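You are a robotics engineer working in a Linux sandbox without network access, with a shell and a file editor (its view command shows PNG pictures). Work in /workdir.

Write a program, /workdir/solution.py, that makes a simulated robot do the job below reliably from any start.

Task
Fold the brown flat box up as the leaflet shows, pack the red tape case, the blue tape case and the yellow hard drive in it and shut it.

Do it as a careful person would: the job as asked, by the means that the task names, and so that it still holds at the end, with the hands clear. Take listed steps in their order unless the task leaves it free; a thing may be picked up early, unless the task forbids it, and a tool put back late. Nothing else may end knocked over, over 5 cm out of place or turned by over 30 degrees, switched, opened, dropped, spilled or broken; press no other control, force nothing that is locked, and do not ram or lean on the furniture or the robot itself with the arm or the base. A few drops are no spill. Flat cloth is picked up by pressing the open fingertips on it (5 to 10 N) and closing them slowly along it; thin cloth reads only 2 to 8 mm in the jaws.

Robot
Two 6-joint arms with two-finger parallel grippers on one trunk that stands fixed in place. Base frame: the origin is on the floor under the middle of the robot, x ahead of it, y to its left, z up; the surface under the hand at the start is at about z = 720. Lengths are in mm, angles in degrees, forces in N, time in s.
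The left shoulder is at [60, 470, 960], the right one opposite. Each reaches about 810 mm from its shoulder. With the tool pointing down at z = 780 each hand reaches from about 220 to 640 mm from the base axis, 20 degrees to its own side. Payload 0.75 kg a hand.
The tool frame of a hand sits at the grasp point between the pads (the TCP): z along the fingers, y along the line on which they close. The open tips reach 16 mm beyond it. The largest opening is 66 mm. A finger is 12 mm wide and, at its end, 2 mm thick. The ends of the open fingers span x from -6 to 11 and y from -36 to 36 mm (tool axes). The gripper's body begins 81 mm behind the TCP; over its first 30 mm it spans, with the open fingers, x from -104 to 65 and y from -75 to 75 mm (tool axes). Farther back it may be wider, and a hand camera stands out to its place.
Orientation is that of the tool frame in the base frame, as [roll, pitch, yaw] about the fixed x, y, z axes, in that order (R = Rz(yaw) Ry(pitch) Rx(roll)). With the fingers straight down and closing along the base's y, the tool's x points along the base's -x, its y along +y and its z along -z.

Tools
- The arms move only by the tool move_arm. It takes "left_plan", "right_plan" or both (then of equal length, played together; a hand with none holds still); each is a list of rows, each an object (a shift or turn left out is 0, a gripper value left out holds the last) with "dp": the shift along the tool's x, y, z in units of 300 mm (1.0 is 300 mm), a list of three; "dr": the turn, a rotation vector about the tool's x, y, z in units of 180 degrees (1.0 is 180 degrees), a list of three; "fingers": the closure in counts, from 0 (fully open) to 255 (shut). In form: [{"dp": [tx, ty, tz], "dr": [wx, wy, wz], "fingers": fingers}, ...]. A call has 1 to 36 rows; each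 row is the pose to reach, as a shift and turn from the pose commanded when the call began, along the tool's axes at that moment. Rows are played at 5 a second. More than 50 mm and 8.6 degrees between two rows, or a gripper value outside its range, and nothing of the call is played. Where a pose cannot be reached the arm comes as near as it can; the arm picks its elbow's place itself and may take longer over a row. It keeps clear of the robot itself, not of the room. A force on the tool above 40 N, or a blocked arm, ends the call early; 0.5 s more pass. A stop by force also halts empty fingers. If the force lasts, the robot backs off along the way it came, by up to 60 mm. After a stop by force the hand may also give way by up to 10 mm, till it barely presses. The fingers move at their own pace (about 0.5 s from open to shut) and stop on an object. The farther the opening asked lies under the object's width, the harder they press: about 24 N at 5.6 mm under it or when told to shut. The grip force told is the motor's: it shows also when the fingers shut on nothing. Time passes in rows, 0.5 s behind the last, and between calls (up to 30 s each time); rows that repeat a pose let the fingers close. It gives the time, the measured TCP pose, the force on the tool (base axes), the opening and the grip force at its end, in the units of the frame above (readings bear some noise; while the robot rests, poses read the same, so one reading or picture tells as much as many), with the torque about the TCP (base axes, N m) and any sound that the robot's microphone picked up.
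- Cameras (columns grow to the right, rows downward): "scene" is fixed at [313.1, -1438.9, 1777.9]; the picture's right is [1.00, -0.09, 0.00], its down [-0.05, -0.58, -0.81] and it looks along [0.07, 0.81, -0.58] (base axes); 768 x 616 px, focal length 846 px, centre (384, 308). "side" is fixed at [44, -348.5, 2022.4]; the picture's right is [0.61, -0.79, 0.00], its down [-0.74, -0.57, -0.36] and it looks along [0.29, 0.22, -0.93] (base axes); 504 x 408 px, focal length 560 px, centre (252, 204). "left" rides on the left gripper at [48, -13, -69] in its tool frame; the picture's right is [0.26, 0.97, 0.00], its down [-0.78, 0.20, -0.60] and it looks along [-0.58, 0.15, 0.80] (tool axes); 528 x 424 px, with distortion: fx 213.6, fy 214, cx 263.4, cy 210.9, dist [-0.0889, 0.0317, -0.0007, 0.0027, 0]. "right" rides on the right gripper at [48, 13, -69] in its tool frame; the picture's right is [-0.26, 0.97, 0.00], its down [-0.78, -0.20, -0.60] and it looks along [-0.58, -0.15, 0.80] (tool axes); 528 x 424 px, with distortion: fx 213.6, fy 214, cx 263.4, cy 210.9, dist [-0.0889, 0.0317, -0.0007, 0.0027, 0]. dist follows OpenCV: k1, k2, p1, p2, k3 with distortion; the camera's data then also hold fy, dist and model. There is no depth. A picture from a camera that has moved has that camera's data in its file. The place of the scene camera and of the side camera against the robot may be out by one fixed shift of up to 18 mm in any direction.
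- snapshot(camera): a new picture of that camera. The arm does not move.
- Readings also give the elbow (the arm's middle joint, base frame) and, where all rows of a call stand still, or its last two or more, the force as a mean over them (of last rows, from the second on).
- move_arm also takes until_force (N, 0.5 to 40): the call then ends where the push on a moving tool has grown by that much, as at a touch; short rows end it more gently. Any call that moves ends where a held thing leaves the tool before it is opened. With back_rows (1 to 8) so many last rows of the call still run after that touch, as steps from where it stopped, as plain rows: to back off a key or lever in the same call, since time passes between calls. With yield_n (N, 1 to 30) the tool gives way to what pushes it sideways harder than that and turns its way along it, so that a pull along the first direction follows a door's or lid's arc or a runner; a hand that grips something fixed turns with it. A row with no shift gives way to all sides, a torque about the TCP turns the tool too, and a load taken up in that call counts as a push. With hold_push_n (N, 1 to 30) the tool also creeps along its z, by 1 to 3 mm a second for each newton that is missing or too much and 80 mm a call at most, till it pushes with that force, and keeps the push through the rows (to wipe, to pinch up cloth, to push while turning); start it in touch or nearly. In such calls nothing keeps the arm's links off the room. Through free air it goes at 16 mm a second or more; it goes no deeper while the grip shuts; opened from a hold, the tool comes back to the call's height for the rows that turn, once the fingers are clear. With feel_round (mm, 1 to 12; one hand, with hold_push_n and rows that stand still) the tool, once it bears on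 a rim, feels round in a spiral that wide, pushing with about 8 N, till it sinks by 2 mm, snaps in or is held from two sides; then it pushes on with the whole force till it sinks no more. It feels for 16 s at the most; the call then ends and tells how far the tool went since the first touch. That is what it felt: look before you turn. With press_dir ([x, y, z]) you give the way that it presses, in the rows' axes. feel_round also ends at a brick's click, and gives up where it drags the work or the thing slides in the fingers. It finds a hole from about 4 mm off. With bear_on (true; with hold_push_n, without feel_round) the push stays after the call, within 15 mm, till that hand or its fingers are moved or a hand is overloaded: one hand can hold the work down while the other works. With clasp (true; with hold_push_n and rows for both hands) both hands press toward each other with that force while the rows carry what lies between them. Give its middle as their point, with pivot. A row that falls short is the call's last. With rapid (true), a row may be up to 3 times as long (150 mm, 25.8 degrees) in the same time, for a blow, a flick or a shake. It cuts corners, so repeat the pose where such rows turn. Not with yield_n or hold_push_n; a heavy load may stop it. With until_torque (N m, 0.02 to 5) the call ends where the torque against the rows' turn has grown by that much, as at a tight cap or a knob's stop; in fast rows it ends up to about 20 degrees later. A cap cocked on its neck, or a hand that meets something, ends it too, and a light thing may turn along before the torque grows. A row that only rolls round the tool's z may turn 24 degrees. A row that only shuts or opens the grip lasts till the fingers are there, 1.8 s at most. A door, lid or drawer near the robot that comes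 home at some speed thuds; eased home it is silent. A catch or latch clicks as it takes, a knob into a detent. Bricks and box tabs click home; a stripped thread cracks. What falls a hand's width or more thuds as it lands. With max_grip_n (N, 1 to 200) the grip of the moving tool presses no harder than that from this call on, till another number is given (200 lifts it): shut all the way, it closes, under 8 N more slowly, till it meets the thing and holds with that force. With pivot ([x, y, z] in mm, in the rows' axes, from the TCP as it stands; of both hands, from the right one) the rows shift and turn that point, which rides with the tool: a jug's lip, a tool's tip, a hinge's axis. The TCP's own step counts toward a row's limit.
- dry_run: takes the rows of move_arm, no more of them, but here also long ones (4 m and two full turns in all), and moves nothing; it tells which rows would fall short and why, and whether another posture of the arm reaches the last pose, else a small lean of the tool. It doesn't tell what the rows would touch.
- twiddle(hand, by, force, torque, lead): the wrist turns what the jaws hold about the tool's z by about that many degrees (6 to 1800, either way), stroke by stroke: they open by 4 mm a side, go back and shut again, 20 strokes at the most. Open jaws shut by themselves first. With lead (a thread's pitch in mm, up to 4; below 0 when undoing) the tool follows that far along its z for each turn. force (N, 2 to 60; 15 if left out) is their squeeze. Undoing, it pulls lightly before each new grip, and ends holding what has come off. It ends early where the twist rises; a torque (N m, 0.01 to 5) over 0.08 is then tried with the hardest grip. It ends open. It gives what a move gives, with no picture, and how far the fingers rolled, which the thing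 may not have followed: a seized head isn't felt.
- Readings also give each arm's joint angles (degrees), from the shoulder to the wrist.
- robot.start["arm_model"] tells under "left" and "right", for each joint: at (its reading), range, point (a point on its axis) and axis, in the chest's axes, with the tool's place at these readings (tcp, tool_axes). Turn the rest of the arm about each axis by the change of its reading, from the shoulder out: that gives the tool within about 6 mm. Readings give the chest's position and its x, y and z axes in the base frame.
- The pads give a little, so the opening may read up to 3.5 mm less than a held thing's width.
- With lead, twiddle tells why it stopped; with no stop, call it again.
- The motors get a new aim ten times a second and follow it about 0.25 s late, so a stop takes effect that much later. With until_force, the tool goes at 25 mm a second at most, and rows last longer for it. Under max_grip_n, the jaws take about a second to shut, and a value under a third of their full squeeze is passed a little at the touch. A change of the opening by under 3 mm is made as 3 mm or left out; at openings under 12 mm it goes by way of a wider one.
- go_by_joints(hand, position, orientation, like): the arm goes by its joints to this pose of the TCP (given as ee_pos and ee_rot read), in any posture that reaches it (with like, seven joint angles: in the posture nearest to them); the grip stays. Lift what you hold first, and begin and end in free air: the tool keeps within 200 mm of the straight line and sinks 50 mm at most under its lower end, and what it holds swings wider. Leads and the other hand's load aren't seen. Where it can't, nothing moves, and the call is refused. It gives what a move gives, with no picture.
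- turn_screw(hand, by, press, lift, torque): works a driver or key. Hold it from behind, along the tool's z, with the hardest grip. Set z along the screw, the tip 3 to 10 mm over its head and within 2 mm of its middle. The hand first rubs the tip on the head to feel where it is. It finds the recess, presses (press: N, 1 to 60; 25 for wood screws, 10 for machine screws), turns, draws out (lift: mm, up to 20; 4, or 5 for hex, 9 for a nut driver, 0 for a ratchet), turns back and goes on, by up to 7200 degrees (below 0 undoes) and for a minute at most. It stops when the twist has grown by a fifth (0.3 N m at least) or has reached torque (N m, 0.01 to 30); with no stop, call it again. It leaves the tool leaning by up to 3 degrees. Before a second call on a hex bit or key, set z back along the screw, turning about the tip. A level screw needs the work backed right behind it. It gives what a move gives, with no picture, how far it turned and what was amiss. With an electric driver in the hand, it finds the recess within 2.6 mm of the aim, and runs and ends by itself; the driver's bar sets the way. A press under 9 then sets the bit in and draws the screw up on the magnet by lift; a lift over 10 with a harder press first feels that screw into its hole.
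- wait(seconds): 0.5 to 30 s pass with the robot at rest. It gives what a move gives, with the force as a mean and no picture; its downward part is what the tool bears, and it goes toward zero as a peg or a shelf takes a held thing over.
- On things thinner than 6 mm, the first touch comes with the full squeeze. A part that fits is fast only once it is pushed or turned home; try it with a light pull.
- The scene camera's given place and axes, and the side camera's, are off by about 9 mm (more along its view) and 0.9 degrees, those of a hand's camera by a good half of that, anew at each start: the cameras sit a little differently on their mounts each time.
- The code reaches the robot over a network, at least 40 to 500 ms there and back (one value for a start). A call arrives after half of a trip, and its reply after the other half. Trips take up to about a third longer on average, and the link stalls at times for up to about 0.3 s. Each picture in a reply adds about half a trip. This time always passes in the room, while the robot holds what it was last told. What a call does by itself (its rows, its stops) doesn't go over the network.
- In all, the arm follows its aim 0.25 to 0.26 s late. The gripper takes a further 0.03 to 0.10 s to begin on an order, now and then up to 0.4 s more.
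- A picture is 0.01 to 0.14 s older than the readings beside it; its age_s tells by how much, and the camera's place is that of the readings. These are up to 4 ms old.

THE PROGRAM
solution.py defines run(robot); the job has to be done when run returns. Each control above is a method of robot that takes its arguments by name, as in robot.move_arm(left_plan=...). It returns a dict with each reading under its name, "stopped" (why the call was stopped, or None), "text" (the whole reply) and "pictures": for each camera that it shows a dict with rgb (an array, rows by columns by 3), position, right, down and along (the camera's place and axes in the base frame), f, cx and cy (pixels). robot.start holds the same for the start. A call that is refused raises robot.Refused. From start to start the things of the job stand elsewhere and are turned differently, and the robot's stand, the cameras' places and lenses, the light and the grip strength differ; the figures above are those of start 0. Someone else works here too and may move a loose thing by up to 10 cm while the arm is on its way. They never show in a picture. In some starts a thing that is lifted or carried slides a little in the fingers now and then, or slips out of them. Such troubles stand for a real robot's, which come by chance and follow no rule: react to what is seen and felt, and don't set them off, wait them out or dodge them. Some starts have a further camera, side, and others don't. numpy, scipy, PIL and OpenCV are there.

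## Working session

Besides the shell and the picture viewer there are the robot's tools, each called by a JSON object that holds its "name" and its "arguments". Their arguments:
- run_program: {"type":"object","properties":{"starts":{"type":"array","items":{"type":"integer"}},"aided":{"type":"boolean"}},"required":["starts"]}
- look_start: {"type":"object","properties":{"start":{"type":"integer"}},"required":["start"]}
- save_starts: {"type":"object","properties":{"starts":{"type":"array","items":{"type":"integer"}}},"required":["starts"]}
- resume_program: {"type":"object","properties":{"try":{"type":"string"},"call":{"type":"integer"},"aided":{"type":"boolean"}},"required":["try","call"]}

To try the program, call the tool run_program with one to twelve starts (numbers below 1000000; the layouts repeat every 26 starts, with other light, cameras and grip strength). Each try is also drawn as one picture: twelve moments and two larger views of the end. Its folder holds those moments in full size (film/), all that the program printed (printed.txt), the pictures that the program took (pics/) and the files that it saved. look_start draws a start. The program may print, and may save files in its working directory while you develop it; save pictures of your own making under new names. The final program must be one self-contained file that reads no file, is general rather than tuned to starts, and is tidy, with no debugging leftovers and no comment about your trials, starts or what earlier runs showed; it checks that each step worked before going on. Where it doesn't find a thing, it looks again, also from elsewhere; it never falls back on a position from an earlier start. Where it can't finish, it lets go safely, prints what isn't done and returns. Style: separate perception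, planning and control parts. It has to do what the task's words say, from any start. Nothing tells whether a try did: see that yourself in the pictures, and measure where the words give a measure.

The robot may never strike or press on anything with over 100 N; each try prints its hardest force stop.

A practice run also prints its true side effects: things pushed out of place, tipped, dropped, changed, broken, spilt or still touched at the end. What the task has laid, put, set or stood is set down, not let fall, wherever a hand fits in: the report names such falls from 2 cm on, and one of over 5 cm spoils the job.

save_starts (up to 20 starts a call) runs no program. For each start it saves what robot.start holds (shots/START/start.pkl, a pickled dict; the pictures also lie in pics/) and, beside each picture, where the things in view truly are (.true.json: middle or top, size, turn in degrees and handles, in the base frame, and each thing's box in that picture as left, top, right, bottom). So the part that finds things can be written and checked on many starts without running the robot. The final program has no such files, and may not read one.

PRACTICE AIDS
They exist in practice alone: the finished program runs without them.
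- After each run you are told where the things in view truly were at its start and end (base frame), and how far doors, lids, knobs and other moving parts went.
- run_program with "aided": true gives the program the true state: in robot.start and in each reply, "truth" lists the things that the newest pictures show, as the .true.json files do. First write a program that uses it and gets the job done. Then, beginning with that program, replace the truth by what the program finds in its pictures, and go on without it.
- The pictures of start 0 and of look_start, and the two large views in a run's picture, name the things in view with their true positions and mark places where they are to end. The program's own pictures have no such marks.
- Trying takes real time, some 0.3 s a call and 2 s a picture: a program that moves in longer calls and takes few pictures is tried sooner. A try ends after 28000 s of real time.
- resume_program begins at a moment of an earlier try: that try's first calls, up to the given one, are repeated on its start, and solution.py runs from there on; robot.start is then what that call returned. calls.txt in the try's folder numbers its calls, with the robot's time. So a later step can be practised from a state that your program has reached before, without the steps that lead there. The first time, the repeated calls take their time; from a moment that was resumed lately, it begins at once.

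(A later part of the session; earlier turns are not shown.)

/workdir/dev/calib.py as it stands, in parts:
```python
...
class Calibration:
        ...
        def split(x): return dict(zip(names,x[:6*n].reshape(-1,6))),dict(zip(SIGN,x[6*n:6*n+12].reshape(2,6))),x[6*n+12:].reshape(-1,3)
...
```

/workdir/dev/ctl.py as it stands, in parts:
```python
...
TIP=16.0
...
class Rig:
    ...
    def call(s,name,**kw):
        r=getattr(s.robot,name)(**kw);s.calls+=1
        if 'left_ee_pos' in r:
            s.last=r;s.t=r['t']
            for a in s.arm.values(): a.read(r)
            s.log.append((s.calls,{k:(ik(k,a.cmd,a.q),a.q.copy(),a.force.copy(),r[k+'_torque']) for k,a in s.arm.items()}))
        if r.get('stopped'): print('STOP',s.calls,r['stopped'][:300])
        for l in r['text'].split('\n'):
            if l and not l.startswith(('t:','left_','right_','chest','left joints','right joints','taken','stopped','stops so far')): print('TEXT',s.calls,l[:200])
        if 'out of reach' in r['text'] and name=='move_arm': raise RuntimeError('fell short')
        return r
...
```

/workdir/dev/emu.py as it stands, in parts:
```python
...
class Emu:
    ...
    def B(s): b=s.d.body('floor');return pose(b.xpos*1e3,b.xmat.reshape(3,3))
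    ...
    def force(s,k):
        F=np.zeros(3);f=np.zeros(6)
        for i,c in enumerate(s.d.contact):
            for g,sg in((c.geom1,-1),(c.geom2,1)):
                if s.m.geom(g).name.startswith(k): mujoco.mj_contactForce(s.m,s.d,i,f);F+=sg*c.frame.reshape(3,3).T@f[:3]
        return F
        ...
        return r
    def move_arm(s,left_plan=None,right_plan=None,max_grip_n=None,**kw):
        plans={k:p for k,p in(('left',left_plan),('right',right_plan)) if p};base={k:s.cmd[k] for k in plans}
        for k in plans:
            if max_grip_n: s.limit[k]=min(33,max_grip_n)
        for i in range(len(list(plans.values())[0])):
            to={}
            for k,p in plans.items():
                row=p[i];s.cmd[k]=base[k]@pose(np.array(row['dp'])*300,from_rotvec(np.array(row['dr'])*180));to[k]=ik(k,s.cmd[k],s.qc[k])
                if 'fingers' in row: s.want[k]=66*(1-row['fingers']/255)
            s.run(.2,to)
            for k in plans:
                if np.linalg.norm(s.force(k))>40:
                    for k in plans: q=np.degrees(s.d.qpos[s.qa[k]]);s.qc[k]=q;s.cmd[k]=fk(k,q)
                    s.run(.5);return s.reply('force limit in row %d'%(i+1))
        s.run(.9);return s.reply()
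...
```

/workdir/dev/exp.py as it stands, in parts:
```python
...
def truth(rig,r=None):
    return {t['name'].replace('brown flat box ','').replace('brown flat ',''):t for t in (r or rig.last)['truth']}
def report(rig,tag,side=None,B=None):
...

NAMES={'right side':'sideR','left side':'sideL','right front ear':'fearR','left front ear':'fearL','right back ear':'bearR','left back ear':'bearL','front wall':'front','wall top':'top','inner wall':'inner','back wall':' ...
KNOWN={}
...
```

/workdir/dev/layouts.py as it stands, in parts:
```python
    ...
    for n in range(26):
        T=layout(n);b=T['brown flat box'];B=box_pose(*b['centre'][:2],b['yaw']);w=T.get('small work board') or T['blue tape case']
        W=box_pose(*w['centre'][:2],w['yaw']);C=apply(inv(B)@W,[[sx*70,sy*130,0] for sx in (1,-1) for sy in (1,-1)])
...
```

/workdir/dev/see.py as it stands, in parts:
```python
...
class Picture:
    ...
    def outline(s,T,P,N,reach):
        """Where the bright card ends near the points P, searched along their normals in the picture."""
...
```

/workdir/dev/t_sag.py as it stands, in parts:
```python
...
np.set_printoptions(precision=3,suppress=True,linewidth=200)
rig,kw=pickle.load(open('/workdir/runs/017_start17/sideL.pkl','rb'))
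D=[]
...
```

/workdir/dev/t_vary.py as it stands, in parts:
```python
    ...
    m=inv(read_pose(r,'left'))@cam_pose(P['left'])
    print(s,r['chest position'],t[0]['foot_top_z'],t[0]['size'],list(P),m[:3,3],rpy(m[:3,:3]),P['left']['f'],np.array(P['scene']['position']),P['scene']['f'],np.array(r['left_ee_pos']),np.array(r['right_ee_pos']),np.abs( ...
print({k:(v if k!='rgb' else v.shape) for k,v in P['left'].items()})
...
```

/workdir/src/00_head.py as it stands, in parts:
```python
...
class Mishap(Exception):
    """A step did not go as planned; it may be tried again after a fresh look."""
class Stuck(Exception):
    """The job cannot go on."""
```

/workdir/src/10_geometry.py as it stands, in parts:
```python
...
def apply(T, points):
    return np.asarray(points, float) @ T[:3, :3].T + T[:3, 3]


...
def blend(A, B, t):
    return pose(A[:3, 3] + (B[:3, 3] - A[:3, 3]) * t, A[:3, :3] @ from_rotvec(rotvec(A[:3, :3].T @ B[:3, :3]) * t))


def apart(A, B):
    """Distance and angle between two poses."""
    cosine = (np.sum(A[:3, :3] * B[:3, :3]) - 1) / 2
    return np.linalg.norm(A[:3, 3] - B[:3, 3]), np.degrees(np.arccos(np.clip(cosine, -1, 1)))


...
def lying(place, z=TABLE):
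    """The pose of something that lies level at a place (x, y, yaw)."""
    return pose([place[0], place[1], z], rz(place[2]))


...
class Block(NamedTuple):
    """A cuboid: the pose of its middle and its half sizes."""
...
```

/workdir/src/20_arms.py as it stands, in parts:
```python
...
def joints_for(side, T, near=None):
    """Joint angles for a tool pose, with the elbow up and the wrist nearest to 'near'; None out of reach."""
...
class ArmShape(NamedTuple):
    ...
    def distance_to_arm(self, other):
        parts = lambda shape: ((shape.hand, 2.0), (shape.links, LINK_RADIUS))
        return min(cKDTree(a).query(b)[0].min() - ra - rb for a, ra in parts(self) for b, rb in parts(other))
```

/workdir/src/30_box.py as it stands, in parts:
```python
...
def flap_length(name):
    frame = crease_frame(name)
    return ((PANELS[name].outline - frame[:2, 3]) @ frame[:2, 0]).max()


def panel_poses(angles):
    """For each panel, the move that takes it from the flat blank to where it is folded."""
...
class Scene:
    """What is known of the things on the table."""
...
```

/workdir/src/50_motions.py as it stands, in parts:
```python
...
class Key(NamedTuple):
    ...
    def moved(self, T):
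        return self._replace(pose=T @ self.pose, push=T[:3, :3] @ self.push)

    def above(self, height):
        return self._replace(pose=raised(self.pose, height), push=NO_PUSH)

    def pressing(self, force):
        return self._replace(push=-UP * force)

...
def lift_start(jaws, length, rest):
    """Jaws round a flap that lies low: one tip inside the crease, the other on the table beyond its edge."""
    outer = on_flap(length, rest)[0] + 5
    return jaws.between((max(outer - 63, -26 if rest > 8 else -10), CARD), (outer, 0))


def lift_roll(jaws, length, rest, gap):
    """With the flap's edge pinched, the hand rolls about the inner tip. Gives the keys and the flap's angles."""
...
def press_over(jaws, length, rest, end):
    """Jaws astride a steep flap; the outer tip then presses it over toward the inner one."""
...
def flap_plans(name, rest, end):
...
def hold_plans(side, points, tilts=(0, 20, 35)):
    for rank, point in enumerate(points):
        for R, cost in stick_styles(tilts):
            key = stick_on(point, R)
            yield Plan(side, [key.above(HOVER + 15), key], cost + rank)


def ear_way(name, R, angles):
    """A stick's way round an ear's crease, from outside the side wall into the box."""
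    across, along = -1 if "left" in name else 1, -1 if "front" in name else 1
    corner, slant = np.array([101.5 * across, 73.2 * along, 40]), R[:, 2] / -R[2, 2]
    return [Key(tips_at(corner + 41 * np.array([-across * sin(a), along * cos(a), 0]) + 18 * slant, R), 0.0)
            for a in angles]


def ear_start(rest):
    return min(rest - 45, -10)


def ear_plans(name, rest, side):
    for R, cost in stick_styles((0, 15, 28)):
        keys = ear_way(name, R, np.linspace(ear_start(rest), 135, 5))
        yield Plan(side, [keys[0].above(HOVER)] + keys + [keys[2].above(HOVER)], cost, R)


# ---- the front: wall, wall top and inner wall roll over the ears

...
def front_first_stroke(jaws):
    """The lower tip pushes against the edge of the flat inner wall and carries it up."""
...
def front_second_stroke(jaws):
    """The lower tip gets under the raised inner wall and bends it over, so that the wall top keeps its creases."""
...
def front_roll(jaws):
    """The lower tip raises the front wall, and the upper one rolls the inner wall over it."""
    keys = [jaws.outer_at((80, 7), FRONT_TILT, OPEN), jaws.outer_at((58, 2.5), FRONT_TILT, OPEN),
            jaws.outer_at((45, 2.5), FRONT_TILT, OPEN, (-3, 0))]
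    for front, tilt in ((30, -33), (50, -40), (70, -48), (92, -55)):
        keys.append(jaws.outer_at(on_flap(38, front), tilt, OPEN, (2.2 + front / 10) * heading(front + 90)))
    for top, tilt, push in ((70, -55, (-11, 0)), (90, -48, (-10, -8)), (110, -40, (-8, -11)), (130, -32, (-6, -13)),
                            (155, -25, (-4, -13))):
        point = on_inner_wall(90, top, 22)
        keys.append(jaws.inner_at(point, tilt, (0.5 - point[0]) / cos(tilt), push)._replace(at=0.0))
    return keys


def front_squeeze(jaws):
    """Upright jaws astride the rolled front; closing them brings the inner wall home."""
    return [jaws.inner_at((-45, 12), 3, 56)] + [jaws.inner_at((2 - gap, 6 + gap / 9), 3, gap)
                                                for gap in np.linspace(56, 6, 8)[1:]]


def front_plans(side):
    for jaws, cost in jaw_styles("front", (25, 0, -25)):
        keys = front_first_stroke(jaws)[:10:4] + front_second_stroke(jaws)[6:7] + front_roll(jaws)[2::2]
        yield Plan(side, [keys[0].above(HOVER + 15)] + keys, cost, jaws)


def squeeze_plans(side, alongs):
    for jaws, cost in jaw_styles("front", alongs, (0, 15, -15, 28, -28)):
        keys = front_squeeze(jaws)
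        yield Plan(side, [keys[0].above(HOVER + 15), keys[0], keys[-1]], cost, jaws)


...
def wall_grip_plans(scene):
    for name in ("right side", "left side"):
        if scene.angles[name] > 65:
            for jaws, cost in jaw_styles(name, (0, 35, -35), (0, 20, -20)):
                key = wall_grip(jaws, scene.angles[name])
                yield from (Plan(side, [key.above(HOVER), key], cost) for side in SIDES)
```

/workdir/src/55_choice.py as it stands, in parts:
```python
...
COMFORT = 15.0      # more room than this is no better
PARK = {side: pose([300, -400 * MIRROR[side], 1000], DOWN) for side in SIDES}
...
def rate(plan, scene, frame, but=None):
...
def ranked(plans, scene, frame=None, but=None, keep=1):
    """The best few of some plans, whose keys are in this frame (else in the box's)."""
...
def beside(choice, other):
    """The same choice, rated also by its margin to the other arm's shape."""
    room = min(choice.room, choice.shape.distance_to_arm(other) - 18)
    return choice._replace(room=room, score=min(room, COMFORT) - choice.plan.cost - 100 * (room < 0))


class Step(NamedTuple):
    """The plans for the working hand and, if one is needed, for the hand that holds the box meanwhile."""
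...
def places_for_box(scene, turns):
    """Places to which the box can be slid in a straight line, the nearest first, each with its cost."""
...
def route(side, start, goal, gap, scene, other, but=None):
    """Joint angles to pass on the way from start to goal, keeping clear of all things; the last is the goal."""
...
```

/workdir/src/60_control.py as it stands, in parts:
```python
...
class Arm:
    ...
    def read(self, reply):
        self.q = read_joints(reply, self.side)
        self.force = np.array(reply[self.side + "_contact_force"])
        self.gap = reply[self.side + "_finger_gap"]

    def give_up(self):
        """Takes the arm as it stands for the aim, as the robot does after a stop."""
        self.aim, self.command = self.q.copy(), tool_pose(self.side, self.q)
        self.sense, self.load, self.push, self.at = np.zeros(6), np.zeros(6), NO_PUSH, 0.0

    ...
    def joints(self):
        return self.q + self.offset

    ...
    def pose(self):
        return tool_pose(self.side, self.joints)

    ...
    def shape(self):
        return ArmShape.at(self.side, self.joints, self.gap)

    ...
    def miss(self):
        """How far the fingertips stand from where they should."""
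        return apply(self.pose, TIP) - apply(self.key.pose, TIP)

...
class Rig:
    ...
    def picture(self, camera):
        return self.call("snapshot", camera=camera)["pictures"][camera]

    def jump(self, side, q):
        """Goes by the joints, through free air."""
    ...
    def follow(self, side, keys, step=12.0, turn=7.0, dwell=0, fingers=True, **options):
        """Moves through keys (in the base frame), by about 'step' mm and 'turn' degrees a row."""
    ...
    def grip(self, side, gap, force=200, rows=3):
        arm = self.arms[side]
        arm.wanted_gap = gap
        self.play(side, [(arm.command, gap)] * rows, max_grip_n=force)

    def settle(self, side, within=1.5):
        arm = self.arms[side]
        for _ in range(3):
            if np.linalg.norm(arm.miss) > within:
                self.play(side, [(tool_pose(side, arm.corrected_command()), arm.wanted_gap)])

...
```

```bash
cd /workdir/src
cat > 70_hands.py <<'E'


class Hands:
    """The moves that all steps share: going to the work, landing, holding the box down and sliding it."""

    def __init__(self, rig, eyes, scene):
        self.rig, self.eyes, self.scene = rig, eyes, scene
        self.arms = rig.arms
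        self.hold = None        # the plan of the hand that holds the box down

    def on_box(self, keys):
        return [key.moved(self.scene.box) for key in keys]

    def travel(self, side, q, but=None):
        arm = self.arms[side]
        if np.abs(q - arm.aim - arm.offset).max() > 1.5:
            for stop in route(side, arm.joints, q, arm.gap, self.scene, self.arms[OTHER[side]].shape, but):
                self.rig.jump(side, stop)

    def park(self, side):
        self.travel(side, joints_for(side, PARK[side]))

    def go_to(self, choice, but=None):
        """Takes a hand to where its plan hovers; an idle other hand that is in the way goes first."""
        side, other = choice.plan.side, OTHER[choice.plan.side]
        if not (self.hold and self.hold.side == other) and choice.shape.distance_to_arm(self.arms[other].shape) < 60:
            self.park(other)
        self.travel(side, choice.joints[0], but)

    def land(self, side, key, press=0.0, within=1.5):
        """Comes down on a key from where the hand hovers."""
        if abs(key.gap - self.arms[side].wanted_gap) > 6:
            self.rig.grip(side, key.gap, rows=2)
        self.rig.follow(side, [key.above(HOVER), key.above(8)], step=20, max_grip_n=200)
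        self.rig.settle(side, within)
        self.rig.follow(side, [key.above(4), key] + [key.pressing(press)] * (press > 0), step=4)

    def rise(self, side, gap=None, height=HOVER):
        key = self.arms[side].key.above(0)
        free = key._replace(gap=key.gap if gap is None else gap)
        self.rig.follow(side, [key, free.above(5), free.above(12), free.above(height)], step=20, max_grip_n=200)

    def let_go(self):
        if self.hold:
            side, self.hold = self.hold.side, None
            self.rise(side, height=HOVER + 15)

    def recover(self):
        """After a mishap: opens the hands that are low, lifts them, and looks again."""
        self.hold = None
        for side, arm in self.arms.items():
            height = TABLE + 90 - apply(arm.pose, TIP)[2]
            if height > 0:
                arm.give_up()
                self.rise(side, min(arm.gap + 14, OPEN) if arm.gap > 2 else 0.0, max(height, 15))
        self.eyes.look_at_box()

    def with_travel(self, plans):
        """The same plans, dearer by the way that each hand has to go."""
        def way(plan):
            distance, angle = apart(self.arms[plan.side].pose, self.scene.box @ plan.keys[0].pose)
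            return min(distance / 150 + angle / 30, 3.0)
        return [plan._replace(cost=plan.cost + way(plan)) for plan in plans]

    def choose(self, step):
        """Chooses the plans of a step, keeping the present hold if it will do."""
        step = step._replace(work=self.with_travel(step.work))
        if self.hold and step.hold:
            work, hold, room = step._replace(hold=[self.hold]).choose(self.scene)
            if room > 3:
                return work, hold, room
        return step.choose(self.scene)

    def prepare(self, step):
        """Makes room for a step, sets the holding hand and brings the working one over its work. Gives its plan."""
        for _ in range(4):
            work, hold, room = self.choose(step)
            if room < 2 and self.make_room([step]):
                continue
            if room < 0:
                raise Mishap("no hand can get at the work")
            planned = self.scene.box
            if not (hold and hold.plan is self.hold):
                self.let_go()
                if hold and not self.take_hold(hold, planned):
                    continue
            self.go_to(work)
            self.eyes.look_at_box()
            if self.still_at(planned):
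                return work.plan
            self.let_go()
        raise Mishap("the box does not stay where it is seen")

    def still_at(self, planned):
        distance, angle = apart(planned, self.scene.box)
        return distance < 14 and angle < 4

    def take_hold(self, choice, planned):
        self.go_to(choice)
        self.eyes.look_at_box()
        if not self.still_at(planned):
            return False
        self.land(choice.plan.side, self.on_box(choice.plan.keys)[-1], press=17, within=4)
        self.hold = choice.plan
        return True

    def make_room(self, steps):
        """Slides the box to the nearest place that leaves these steps enough room. Tells whether it moved."""
        grips = list(wall_grip_plans(self.scene))
        handle = Step(grips or [plan for side in SIDES for plan in hold_plans(side, [(0, 0, CARD), (60, 0, CARD)])])
        choice = self.choose(handle)[0]
        place = better_place(self.scene, steps, choice.plan, (0, -10, 10, -20, 20, -30, 30) if grips else (0,))
        if place is None or choice.room < 0:
            return False
        self.let_go()
        planned, side = self.scene.box, choice.plan.side
        self.go_to(choice)
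        self.eyes.look_at_box()
        if self.still_at(planned):
            key = choice.plan.keys[-1]
            self.land(side, key.moved(self.scene.box), press=0 if grips else 13, within=3)
            if grips:
                self.rig.grip(side, 0)
            else:
                key = key.pressing(13)
            way = [key.moved(blend(self.scene.box, lying(place), t)) for t in np.linspace(0, 1, 5)[1:]]
            self.rig.follow(side, way, turn=4, fingers=False)
            self.scene.box = lying(place)
            self.rig.grip(side, key.gap, rows=2)
            self.rise(side)
            self.eyes.look_at_box()
        return True
E
cat >> 55_choice.py <<'E'


def better_place(scene, steps, handle, turns):
    """A place for the box with more room for these steps, within reach of the hand that slides it; or None."""
    def room_at(box, needed):
        there, least = replace(scene, box=box), COMFORT
        for step in steps:
            least = min(least, step.choose(there)[2])
            if least <= needed:
                break
        return least

    best, best_score = None, room_at(scene.box, -np.inf)
    best_score += 2 if best_score >= 0 else -30
    for place, cost in places_for_box(scene, turns):
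        if COMFORT - 3 - cost <= best_score:
            break
        if rate(handle, replace(scene, box=lying(place)), lying(place)).room >= 0:
            room = min(room_at(lying(place), max(best_score + cost, 0)), COMFORT - 3)
            if room > 0 and room - cost > best_score:
                best, best_score = place, room - cost
    return best
E
cat > 80_fold.py <<'E'
# ======================================================================================================
# The job
# ======================================================================================================

def spring_back(angle):
    """Where a crease comes to rest after it has been bent to this angle."""
    return max(0.62 * angle - 8, 0.0)


class Folder:
    """The folding steps of the leaflet."""

    def __init__(self, hands):
        self.hands, self.rig, self.eyes, self.scene = hands, hands.rig, hands.eyes, hands.scene
        self.angles = hands.scene.angles

    def until(self, done, attempt, what, tries):
        """Repeats an attempt until the pictures show that it is done."""
        for _ in range(tries):
            if done():
                return
            try:
                attempt()
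            except Mishap as mishap:
                print(f"{what}: {mishap}")
                self.hands.recover()
        if not done():
            raise Stuck(f"could not {what}")

    # ---- sides, wings and the tuck flap

    def fold_flap(self, name, goal, end):
        def attempt():
            plan = self.hands.prepare(Step(list(flap_plans(name, self.angles[name], end))))
            if self.angles[name] < STEEP:
                self.lift(plan.side, plan.style, name)
            else:
                self.press(plan.side, plan.style, name, end)
            self.eyes.look_at_box(touched=[name])

        self.until(lambda: self.angles[name] >= goal, attempt, f"fold the {name} up", 9)

    def lift(self, side, jaws, name):
        arm, length, rest = self.rig.arms[side], flap_length(name), self.angles[name]
        start = lift_start(jaws, length, rest)
        self.hands.land(side, start.moved(self.scene.box), press=12)
        self.rig.grip(side, 0, force=10, rows=2)
        if arm.gap < start.gap - 16:
            raise Mishap("the finger missed the flap's edge")
        keys, angles = lift_roll(jaws, length, rest, arm.gap)
        out = (self.scene.box @ jaws.crease)[:3, 0]
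        shift = (apply(arm.pose, TIP) - apply(self.scene.box @ keys[0].pose, TIP)) @ out
        self.scene.box = pose(out * shift) @ self.scene.box
        keys = self.hands.on_box(keys)
        self.rig.follow(side, keys, turn=5, fingers=False)
        self.angles[name] = max(spring_back(angles[-1]), rest)
        back = [key.pressing(8) for key, angle in zip(keys, angles) if angle > self.angles[name] - 4]
        self.rig.follow(side, back[::-2] + back[:1], fingers=False)
        arm.wanted_gap = arm.gap
        self.hands.rise(side, min(arm.gap + 12, OPEN), HOVER + 10)

    def press(self, side, jaws, name, end):
        keys = self.hands.on_box(press_over(jaws, flap_length(name), self.angles[name], end))
        self.hands.land(side, keys[0], press=14)
        self.rig.follow(side, [key._replace(gap=key.gap - 2.5) for key in keys[1:]], turn=8, dwell=10)
        self.rig.follow(side, [key.pressing(8) for key in keys[:3:-2]], turn=8)
        self.angles[name] = max(spring_back(end), self.angles[name])
        self.hands.rise(side, OPEN - 4, HOVER + 15)

    # ---- the ears

    def ear_step(self, name):
        return Step(list(ear_plans(name, self.angles[name], "right")), EAR_HOLDS)

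    def fold_ears(self):
        def attempt():
            plan = self.hands.prepare(self.ear_step(name))
            way = lambda *span: self.hands.on_box(ear_way(name, plan.style, np.linspace(*span)))
            keys = way(ear_start(self.angles[name]), 135, 12)
            self.rig.grip(plan.side, 0, rows=1)
            self.rig.follow(plan.side, [keys[0].above(HOVER), keys[0]], step=20)
            self.rig.follow(plan.side, keys[1:], dwell=5)
            back = way(135, 45, 5)
            self.rig.follow(plan.side, back + [back[-1].above(HOVER)], step=20)
            self.angles[name] = 78.0
            self.eyes.look_at_box(touched=[name])

        if any(self.angles[name] < 62 for name in EARS):
            self.hands.make_room([self.ear_step(name) for name in EARS])
        for name in EARS:
            self.until(lambda: self.angles[name] >= 62, attempt, f"turn the {name} in", 4)
        self.hands.let_go()

    # ---- the front

    def top_bend(self):
        return self.angles["top"] + self.angles["inner"]

    def front_locked(self):
        return self.angles["front"] > 80 and self.top_bend() > 165

    def close_front(self):
        step = Step(list(front_plans("left")), FLOOR_HOLDS)

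        def attempt():
            jaws = self.hands.prepare(step).style
            if self.top_bend() < 18:
                keys = self.hands.on_box(front_first_stroke(jaws))
                self.hands.land("left", keys[0])
                self.rig.follow("left", keys[1:], step=10)
                self.angles.update(top=15.0, inner=15.0)
            elif self.top_bend() < 52:
                keys = self.hands.on_box(front_second_stroke(jaws))
                self.hands.land("left", keys[0], within=3)
                self.rig.follow("left", keys[1:], step=10)
                self.angles.update(front=8.0, top=30.0, inner=30.0)
            else:
                self.roll_front(jaws)
            self.hands.rise("left", OPEN, HOVER + 15)
            self.eyes.look_at_box(touched=["front", "top", "inner"])

        self.hands.make_room([step, Step(list(squeeze_plans("right", (-60, 60))))])
        self.until(self.front_locked, attempt, "lock the front wall", 8)

    def roll_front(self, jaws):
        keys = self.hands.on_box(front_roll(jaws))
        self.hands.land("left", keys[0], within=3)
        self.rig.follow("left", keys[1:], step=10)
        self.angles.update(front=90.0, top=75.0, inner=75.0)
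        self.hands.let_go()
        left = self.rig.arms["left"].shape
        choices = [beside(c, left) for c in ranked(squeeze_plans("right", (-60, -75, 60, 75)), self.scene, keep=40)
                   if c.room >= 0]
        choice = max(choices, key=lambda c: c.score)
        self.hands.travel("right", choice.joints[0])
        keys = self.hands.on_box(front_squeeze(choice.plan.style))
        self.hands.land("right", keys[0], within=3)
        self.rig.follow("right", keys[1:] + [keys[-1]._replace(gap=0.0)], dwell=3)
        self.angles.update(top=90.0, inner=90.0)
        self.rig.grip("right", 30, rows=2)
        self.hands.rise("right", 30, HOVER + 15)


EAR_HOLDS = list(hold_plans("left", [(0, 0, CARD), (0, -55, CARD), (0, -98, CARD), (0, -148, CARD),
                                     (60, -148, CARD), (-60, -148, CARD)]))
FLOOR_HOLDS = list(hold_plans("right", [(10, 10, CARD), (10, 45, CARD), (-40, 30, CARD), (50, 30, CARD)]))
E
cat > /workdir/dev/build.py <<'E'
import glob,sys
parts=[open(f).read().rstrip('\n') for f in sorted(glob.glob('/workdir/src/*.py'))]
text='\n\n\n'.join(p.lstrip('\n') for p in parts)+'\n'
open('/workdir/dev/sol.py','w').write(text)
if len(sys.argv)>1: open('/workdir/solution.py','w').write(text)
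E
cat > /workdir/dev/harness.py <<'E'
"""dev harness: truth in place of perception, logging, save/load"""
import sys,pickle,traceback,time
import sol
from sol import *
np.set_printoptions(precision=1,suppress=True,linewidth=220)
NAMES={'front wall':'front','wall top':'top','inner wall':'inner','back wall':'back','lid flap':'tuck','right lid wing':'right wing','left lid wing':'left wing',
 'sideR':'right side','sideL':'left side','fearR':'right front ear','fearL':'left front ear','bearR':'right back ear','bearL':'left back ear','wingR':'right wing','wingL':'left wing'}
def short(n): return ''.join(w[0] for w in n.split()) if ' ' in n else n[:2]
def things(truth):
    return {NAMES.get(n,n):t for t in truth or [] for n in [t['name'].replace('brown flat box ','').replace('brown flat ','')]}
def hinge_mid(n):
    p=PANELS[n];ax=np.abs(p.axis);on=p.outline[np.abs((p.outline-p.hinge)@ax[::-1])<1]@ax
    return np.r_[np.array(p.hinge)*ax[::-1]+ax*(on.max()+on.min())/2,1.5]
class DevRig(Rig):
    calls=0;verbose=True
    def __init__(s,robot):
        super().__init__(robot);s.known={};s.now={};s.shots=[];s.take(robot.start)
    def take(s,r):
        s.now=things(r.get('truth'));s.known.update(s.now)
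    def call(s,name,**kw):
        s.calls+=1;r=super().call(name,**kw);s.take(r);s.t=r.get('t',getattr(s,'t',0))
        for l in r['text'].split('\n'):
            if l and not l.startswith(('t:','left_','right_','chest','left joints','right joints','taken','stops so far')): print('TEXT',s.calls,l[:200])
        side=kw.get('hand') or ('left' if 'left_plan' in kw else 'right' if 'right_plan' in kw else None)
        if side and s.verbose and name=='move_arm' and apply(s.arms[side].pose,TIP)[2]<TABLE+s.verbose: s.report(side,len(kw[side+'_plan']))
        return r
    def true_angles(s): return {n:s.known[n]['now'] for n in CREASES if n in s.known}
    def true_box(s):
        b=s.known['box'];x=np.array([*b['centre'][:2],b['yaw']]);F=panel_poses({**dict.fromkeys(CREASES,0.),**s.true_angles()})
        ns=[n for n in CREASES if 'pivot' in s.now.get(n,{}) and 'wing' not in n and 'ear' not in n]
        if len(ns)>2 and 'box' in s.now:
            P=np.array([apply(F[n],hinge_mid(n)) for n in ns]+[[0,0,1.5]]);Q=np.array([s.now[n]['pivot'] for n in ns]+[b['centre']])
            x=least_squares(lambda x:(apply(lying(x),P)-Q)[:,:2].ravel(),x).x
        return lying(x)
    def state(s):
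        b=s.known.get('box',{});a=s.true_angles();last=getattr(s,'shown',{});ch={n:v for n,v in a.items() if abs(v-last.get(n,0))>=2.5};s.shown={**last,**ch}
        return 'box %s %s%s %s'%([int(v) for v in b.get('centre',[])[:2]],b.get('yaw'),' tilt%s'%b['tilt'] if b.get('tilt') else '',' '.join('%s=%.0f'%(short(n),v) for n,v in ch.items()))
    def report(s,side,n):
        if 'box' not in s.known: return
        a=s.arms[side];B=s.true_box();f=lambda v:'[%s]'%' '.join('%.0f'%x for x in v)
        print('%d %s%d tip %s miss %s F %s gap %.0f | %s'%(s.calls,side[0],n,f(apply(inv(B)@a.pose,TIP)),f(a.miss@B[:3,:3]),f(a.force@B[:3,:3]),a.gap,s.state()))
class TruthEyes:
    def __init__(s,rig,scene,record=False): s.rig=rig;s.scene=scene;s.record=record
    def look_at_box(s,touched=()):
        rig=s.rig
        for cam in (('left','right','scene','side') if s.record else ('side',)):
            p=rig.picture(cam)
            if s.record: rig.shots.append((rig.calls,cam,p,{k:(a.q.copy(),a.gap) for k,a in rig.arms.items()},rig.true_box(),rig.true_angles()))
        s.scene.box=rig.true_box();s.scene.angles.update(rig.true_angles())
        for n,t in rig.known.items():
            if n in ITEM_SIZES: s.scene.items[n]=lying([*t['centre'][:2],t['yaw']],t['foot_top_z'][0])
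            if n=='small work board': s.scene.bystanders['board']=Block(lying([*t['centre'][:2],t['yaw']],726),BOARD_SIZE/2)
        if touched: print(rig.calls,'look',rig.state())
def setup(robot,offsets=None,record=False):
    rig=DevRig(robot);rig.verbose=45;scene=Scene();eyes=TruthEyes(rig,scene,record)
    for k,v in (offsets or {}).items(): rig.arms[k].offset=v
    return Hands(rig,eyes,scene)
def save(hands,name):
    rig=hands.rig;r,shots=rig.robot,rig.shots;rig.robot=None;rig.shots=[];pickle.dump(hands,open(name+'.pkl','wb'));rig.robot=r
    if shots: pickle.dump(shots,open(name+'_shots.pkl','wb'))
    print('saved',name,'at call',rig.calls,'t',rig.t)
def load(robot,path):
    hands=pickle.load(open('/workdir/runs/'+path+'.pkl','rb'));hands.rig.robot=robot;return hands
def guard(main):
    def run(robot):
        try: main(robot)
        except Exception: traceback.print_exc(file=sys.stdout)
        print(' '*3000)
    return run
E
cd /workdir/dev; python3 build.py; cat > f1.py <<'E'
from harness import *
from emu import Emu
t0=time.time()
robot=Emu((400,-77,-178));robot.film=True;hands=setup(robot);F=Folder(hands);hands.eyes.look_at_box()
hands.scene.bystanders['board']=Block(lying([521,272,28],726),BOARD_SIZE/2)
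F.fold_flap('right side',74,165);F.fold_flap('left side',74,165);print(time.time()-t0)
hands.rig.verbose=0
F.fold_ears();print(time.time()-t0);hands.rig.verbose=45
F.close_front();print(time.time()-t0,robot.latched,robot.d.time)
E
python3 f1.py 2>&1 | cut -c1-170
```

```text
5 r4 tip [1 1 10] miss [1 1 -1] F [0 0 0] gap -2 | box [400, -76] -178.0 
6 r4 tip [1 1 3] miss [1 1 -0] F [1 1 13] gap -2 | box [400, -76] -178.0 
7 r4 tip [1 1 3] miss [7 -3 -0] F [5 1 13] gap -2 | box [414, -73] -177.7 
8 r2 tip [1 1 3] miss [6 -3 -0] F [4 -0 12] gap -2 | box [414, -73] -177.7 
14 r4 tip [122 1 8] miss [1 1 -1] F [0 0 0] gap 58 | box [415, -73] -177.8 
15 r1 tip [121 -0 10] miss [-0 -0 0] F [0 0 0] gap 58 | box [415, -73] -177.8 
16 r4 tip [121 0 2] miss [0 0 0] F [-1 3 21] gap 58 | box [415, -73] -177.8 
17 r2 tip [118 0 1] miss [1 0 -0] F [2 3 22] gap 52 | box [412, -73] -177.6 
18 r12 tip [103 1 4] miss [4 6 -13] F [-0 -1 3] gap -1 | box [398, -78] -177.2 rs=8
19 r6 tip [106 -1 4] miss [2 4 -4] F [-0 0 1] gap -1 | box [398, -78] -177.1 
21 look box [398, -78] -177.1 
25 r4 tip [119 31 8] miss [1 1 -1] F [0 0 0] gap 63 | box [398, -78] -177.1 
26 r1 tip [118 30 9] miss [0 0 -1] F [0 0 0] gap 63 | box [398, -78] -177.1 
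27 r4 tip [119 30 2] miss [0 0 0] F [-1 3 24] gap 63 | box [398, -78] -177.1 
28 r2 tip [116 30 1] miss [1 0 -0] F [2 2 21] gap 56 | box [395, -78] -177.0 
29 r18 tip [114 31 20] miss [7 1 -1] F [6 4 19] gap 40 | box [399, -77] -176.8 rs=65
30 r8 tip [125 30 14] miss [-0 -1 2] F [-2 0 7] gap 31 | box [407, -76] -177.2 rs=35
32 look box [409, -75] -177.2 rs=32
36 r4 tip [114 2 9] miss [1 2 -2] F [0 0 0] gap 63 | box [409, -75] -177.2 
37 r1 tip [113 0 10] miss [0 0 -1] F [0 0 0] gap 63 | box [409, -75] -177.2 
38 r4 tip [114 0 3] miss [1 0 -0] F [-1 2 16] gap 63 | box [409, -75] -177.2 
39 r2 tip [110 1 3] miss [1 1 -0] F [4 7 31] gap 55 | box [405, -75] -176.8 
40 r19 tip [110 0 17] miss [10 -1 -0] F [7 2 21] gap 32 | box [410, -73] -177.1 rs=86
41 r10 tip [115 -0 12] miss [-3 -0 2] F [-2 -1 6] gap 25 | box [416, -77] -178.0 rs=62
43 look box [421, -76] -178.1 rs=45
47 r4 tip [106 31 10] miss [1 1 -1] F [0 0 0] gap 65 | box [421, -76] -178.1 
48 r1 tip [106 30 11] miss [-0 -0 -0] F [0 0 0] gap 65 | box [421, -76] -178.1 
49 r4 tip [106 30 3] miss [0 0 -0] F [-0 -0 12] gap 65 | box [421, -76] -178.1 
50 r23 tip [101 30 5] miss [7 -1 0] F [4 -1 12] gap 13 | box [433, -74] -178.3 rs=95
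51 r8 tip [117 30 9] miss [-1 0 0] F [-1 -1 3] gap 35 | box [449, -75] -178.1 rs=59
53 look box [452, -75] -178.2 
56 r4 tip [99 31 11] miss [1 1 -2] F [0 0 0] gap 65 | box [452, -75] -178.2 
57 r1 tip [98 30 12] miss [0 0 -1] F [0 0 0] gap 65 | box [452, -75] -178.2 
58 r4 tip [98 31 4] miss [1 1 -0] F [-0 -0 12] gap 65 | box [452, -75] -178.2 
59 r23 tip [96 31 7] miss [7 -2 0] F [4 -1 11] gap 14 | box [468, -72] -178.5 rs=105
60 r9 tip [119 31 13] miss [-1 0 0] F [-1 -1 3] gap 42 | box [487, -73] -178.4 rs=68
62 look box [491, -73] -178.6 
66 r4 tip [111 1 30] miss [1 1 -2] F [0 0 0] gap 25 | box [491, -73] -178.6 
67 r2 tip [112 1 22] miss [1 1 -2] F [0 0 0] gap 25 | box [491, -73] -178.6 
68 r3 tip [111 1 22] miss [1 1 -2] F [1 1 4] gap 2 | box [491, -72] -178.5 
69 r4 tip [110 2 25] miss [-0 1 1] F [-0 0 -0] gap 2 | box [451, -92] 171.5 
70 r2 tip [110 1 26] miss [0 1 2] F [0 0 0] gap 25 | box [451, -92] 171.5 
77 r4 tip [93 32 11] miss [1 2 -2] F [0 0 0] gap 65 | box [451, -92] 171.5 
78 r1 tip [92 30 12] miss [0 0 -1] F [0 0 0] gap 65 | box [451, -92] 171.5 
79 r4 tip [92 31 4] miss [0 1 -0] F [-0 -1 12] gap 65 | box [451, -92] 171.5 
80 r24 tip [75 30 16] miss [8 -3 8] F [6 3 21] gap 16 | box [451, -89] 171.4 rs=140 rfe=-4 rbe=-3
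81 r9 tip [121 35 16] miss [-1 0 0] F [-1 -1 3] gap 48 | box [493, -95] 170.1 rs=79 rfe=-0 rbe=-0
83 look box [497, -95] 170.0 
87 r4 tip [107 1 31] miss [1 1 -2] F [0 0 0] gap 25 | box [497, -95] 170.0 
88 r2 tip [107 1 23] miss [1 1 -2] F [0 0 0] gap 25 | box [497, -95] 170.0 
89 r3 tip [106 1 23] miss [1 1 -2] F [-0 -0 1] gap 2 | box [496, -95] 170.1 
90 r8 tip [106 1 24] miss [1 1 -1] F [-0 0 -0] gap 2 | box [496, -113] 150.1 
91 r2 tip [106 1 24] miss [1 0 -1] F [0 0 0] gap 25 | box [496, -113] 150.1 
97 r4 tip [-120 31 9] miss [0 1 -2] F [0 0 0] gap 58 | box [496, -113] 150.1 
98 r1 tip [-122 29 16] miss [-1 -1 5] F [0 0 0] gap 58 | box [496, -113] 150.1 
99 r1 tip [-121 30 13] miss [-0 -0 2] F [0 0 0] gap 58 | box [496, -113] 150.1 
100 r1 tip [-120 30 11] miss [0 0 -0] F [0 0 0] gap 58 | box [496, -113] 150.1 
101 r4 tip [-121 31 3] miss [0 1 0] F [3 2 13] gap 58 | box [496, -113] 150.1 
102 r2 tip [-119 31 3] miss [-2 1 -0] F [-2 -1 12] gap 52 | box [499, -115] 149.9 
103 r12 tip [-119 31 17] miss [-2 4 -1] F [-2 -0 11] gap 39 | box [495, -115] 149.5 ls=37
104 r6 tip [-129 30 10] miss [-5 3 1] F [-2 2 8] gap 29 | box [493, -114] 149.7 ls=13
106 look box [491, -113] 149.9 
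110 r4 tip [-117 31 10] miss [0 1 -1] F [0 0 0] gap 63 | box [491, -113] 149.9 
111 r1 tip [-119 29 16] miss [-1 -1 5] F [0 0 0] gap 63 | box [491, -113] 149.9 
112 r1 tip [-118 30 13] miss [-0 -0 1] F [0 0 0] gap 63 | box [491, -113] 149.9 
113 r4 tip [-117 31 3] miss [0 1 0] F [3 2 13] gap 63 | box [491, -113] 149.9 
114 r2 tip [-116 31 3] miss [-2 1 0] F [-1 -0 13] gap 53 | box [494, -115] 149.8 
115 r17 tip [-113 31 20] miss [-4 4 -1] F [-3 -1 16] gap 39 | box [488, -115] 150.1 ls=68
116 r8 tip [-123 30 13] miss [-4 2 2] F [-0 3 9] gap 33 | box [489, -114] 150.3 ls=37
118 look box [489, -113] 150.5 ls=34
122 r4 tip [-112 30 10] miss [0 0 -1] F [0 0 0] gap 63 | box [489, -113] 150.5 
123 r4 tip [-112 31 3] miss [0 1 0] F [3 2 13] gap 63 | box [489, -113] 150.5 
124 r2 tip [-118 31 4] miss [-6 1 1] F [-4 -2 15] gap 33 | box [488, -113] 150.7 ls=38
fold the left side up: the finger missed the flap's edge
130 r4 tip [-111 31 9] miss [1 1 -2] F [0 0 0] gap 63 | box [484, -112] 150.9 ls=34
131 r1 tip [-113 28 16] miss [-1 -2 5] F [0 0 0] gap 63 | box [484, -112] 150.9 
132 r1 tip [-112 29 13] miss [0 -1 2] F [0 0 0] gap 63 | box [484, -112] 150.9 
133 r1 tip [-111 30 11] miss [1 0 -0] F [0 0 0] gap 63 | box [484, -112] 150.9 
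134 r4 tip [-111 30 3] miss [0 0 -0] F [3 3 16] gap 63 | box [484, -112] 150.9 
135 r2 tip [-114 30 4] miss [-3 -1 1] F [-4 -2 15] gap 41 | box [485, -112] 151.2 ls=37
fold the left side up: the finger missed the flap's edge
141 r4 tip [-111 31 9] miss [1 1 -2] F [0 0 0] gap 63 | box [478, -110] 151.5 ls=34
142 r1 tip [-113 28 15] miss [-1 -2 4] F [0 0 0] gap 63 | box [478, -110] 151.5 
143 r1 tip [-112 29 13] miss [0 -1 2] F [0 0 0] gap 63 | box [478, -110] 151.5 
144 r1 tip [-111 30 11] miss [1 0 -0] F [0 0 0] gap 63 | box [478, -110] 151.5 
145 r4 tip [-111 30 3] miss [0 0 -0] F [3 3 16] gap 63 | box [478, -110] 151.5 
146 r2 tip [-114 30 4] miss [-3 -1 1] F [-4 -1 16] gap 41 | box [479, -110] 151.8 ls=37
fold the left side up: the finger missed the flap's edge
152 r4 tip [-111 31 9] miss [1 1 -2] F [0 0 0] gap 63 | box [472, -107] 152.2 ls=34
153 r1 tip [-113 28 15] miss [-1 -2 4] F [0 0 0] gap 63 | box [472, -107] 152.2 
154 r1 tip [-112 29 13] miss [0 -1 2] F [0 0 0] gap 63 | box [472, -107] 152.2 
155 r1 tip [-111 30 11] miss [1 0 -0] F [0 0 0] gap 63 | box [472, -107] 152.2 
156 r4 tip [-111 30 3] miss [0 0 -0] F [3 3 16] gap 63 | box [472, -107] 152.2 
157 r2 tip [-114 30 4] miss [-3 -1 1] F [-4 -1 16] gap 42 | box [473, -108] 152.4 ls=37
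fold the left side up: the finger missed the flap's edge
163 r4 tip [-111 31 9] miss [1 1 -2] F [0 0 0] gap 63 | box [465, -105] 152.8 ls=34
164 r1 tip [-113 28 15] miss [-1 -2 4] F [0 0 0] gap 63 | box [465, -105] 152.8 
165 r1 tip [-112 29 13] miss [0 -1 2] F [0 0 0] gap 63 | box [465, -105] 152.8 
166 r1 tip [-111 30 11] miss [1 0 -0] F [0 0 0] gap 63 | box [465, -105] 152.8 
167 r4 tip [-112 30 3] miss [0 0 -0] F [3 3 17] gap 63 | box [465, -105] 152.8 
168 r2 tip [-113 30 4] miss [-3 -1 1] F [-3 -0 16] gap 43 | box [467, -105] 153.1 ls=37
fold the left side up: the finger missed the flap's edge
174 r4 tip [-111 0 9] miss [1 0 -2] F [0 0 0] gap 63 | box [459, -103] 153.4 ls=34
175 r1 tip [-113 -2 16] miss [-1 -2 5] F [0 0 0] gap 63 | box [459, -103] 153.4 
176 r1 tip [-112 -0 13] miss [0 -0 2] F [0 0 0] gap 63 | box [459, -103] 153.4 
177 r1 tip [-111 0 11] miss [1 0 -0] F [0 0 0] gap 63 | box [459, -103] 153.4 
178 r4 tip [-111 0 3] miss [1 0 -0] F [2 3 15] gap 63 | box [459, -103] 153.4 
179 r2 tip [-118 -0 4] miss [-4 -1 1] F [-4 -2 13] gap 34 | box [457, -102] 154.0 ls=37
fold the left side up: the finger missed the flap's edge
185 r4 tip [-111 1 9] miss [1 1 -2] F [0 0 0] gap 63 | box [453, -101] 154.2 ls=34
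186 r1 tip [-113 -2 16] miss [-1 -2 5] F [0 0 0] gap 63 | box [453, -101] 154.2 
187 r1 tip [-112 -0 13] miss [0 -0 2] F [0 0 0] gap 63 | box [453, -101] 154.2 
188 r1 tip [-111 0 11] miss [1 0 -0] F [0 0 0] gap 63 | box [453, -101] 154.2 
189 r4 tip [-111 0 3] miss [1 0 -0] F [2 3 15] gap 63 | box [453, -101] 154.2 
190 r2 tip [-117 0 4] miss [-4 -1 1] F [-4 -3 15] gap 35 | box [451, -100] 154.8 ls=37
fold the left side up: the finger missed the flap's edge
Traceback (most recent call last):
  File "/workdir/dev/f1.py", line 6, in <module>
    F.fold_flap('right side',74,165);F.fold_flap('left side',74,165);print(time.time()-t0)
                                     ~~~~~~~~~~~^^^^^^^^^^^^^^^^^^^^
  File "/workdir/dev/sol.py", line 1130, in fold_flap
    self.until(lambda: self.angles[name] >= goal, attempt, f"fold the {name} up", 9)
    ~~~~~~~~~~^^^^^^^^^^^^^^^^^^^^^^^^^^^^^^^^^^^^^^^^^^^^^^^^^^^^^^^^^^^^^^^^^^^^^^
  File "/workdir/dev/sol.py", line 1117, in until
    raise Stuck(f"could not {what}")
sol.Stuck: could not fold the left side up
```

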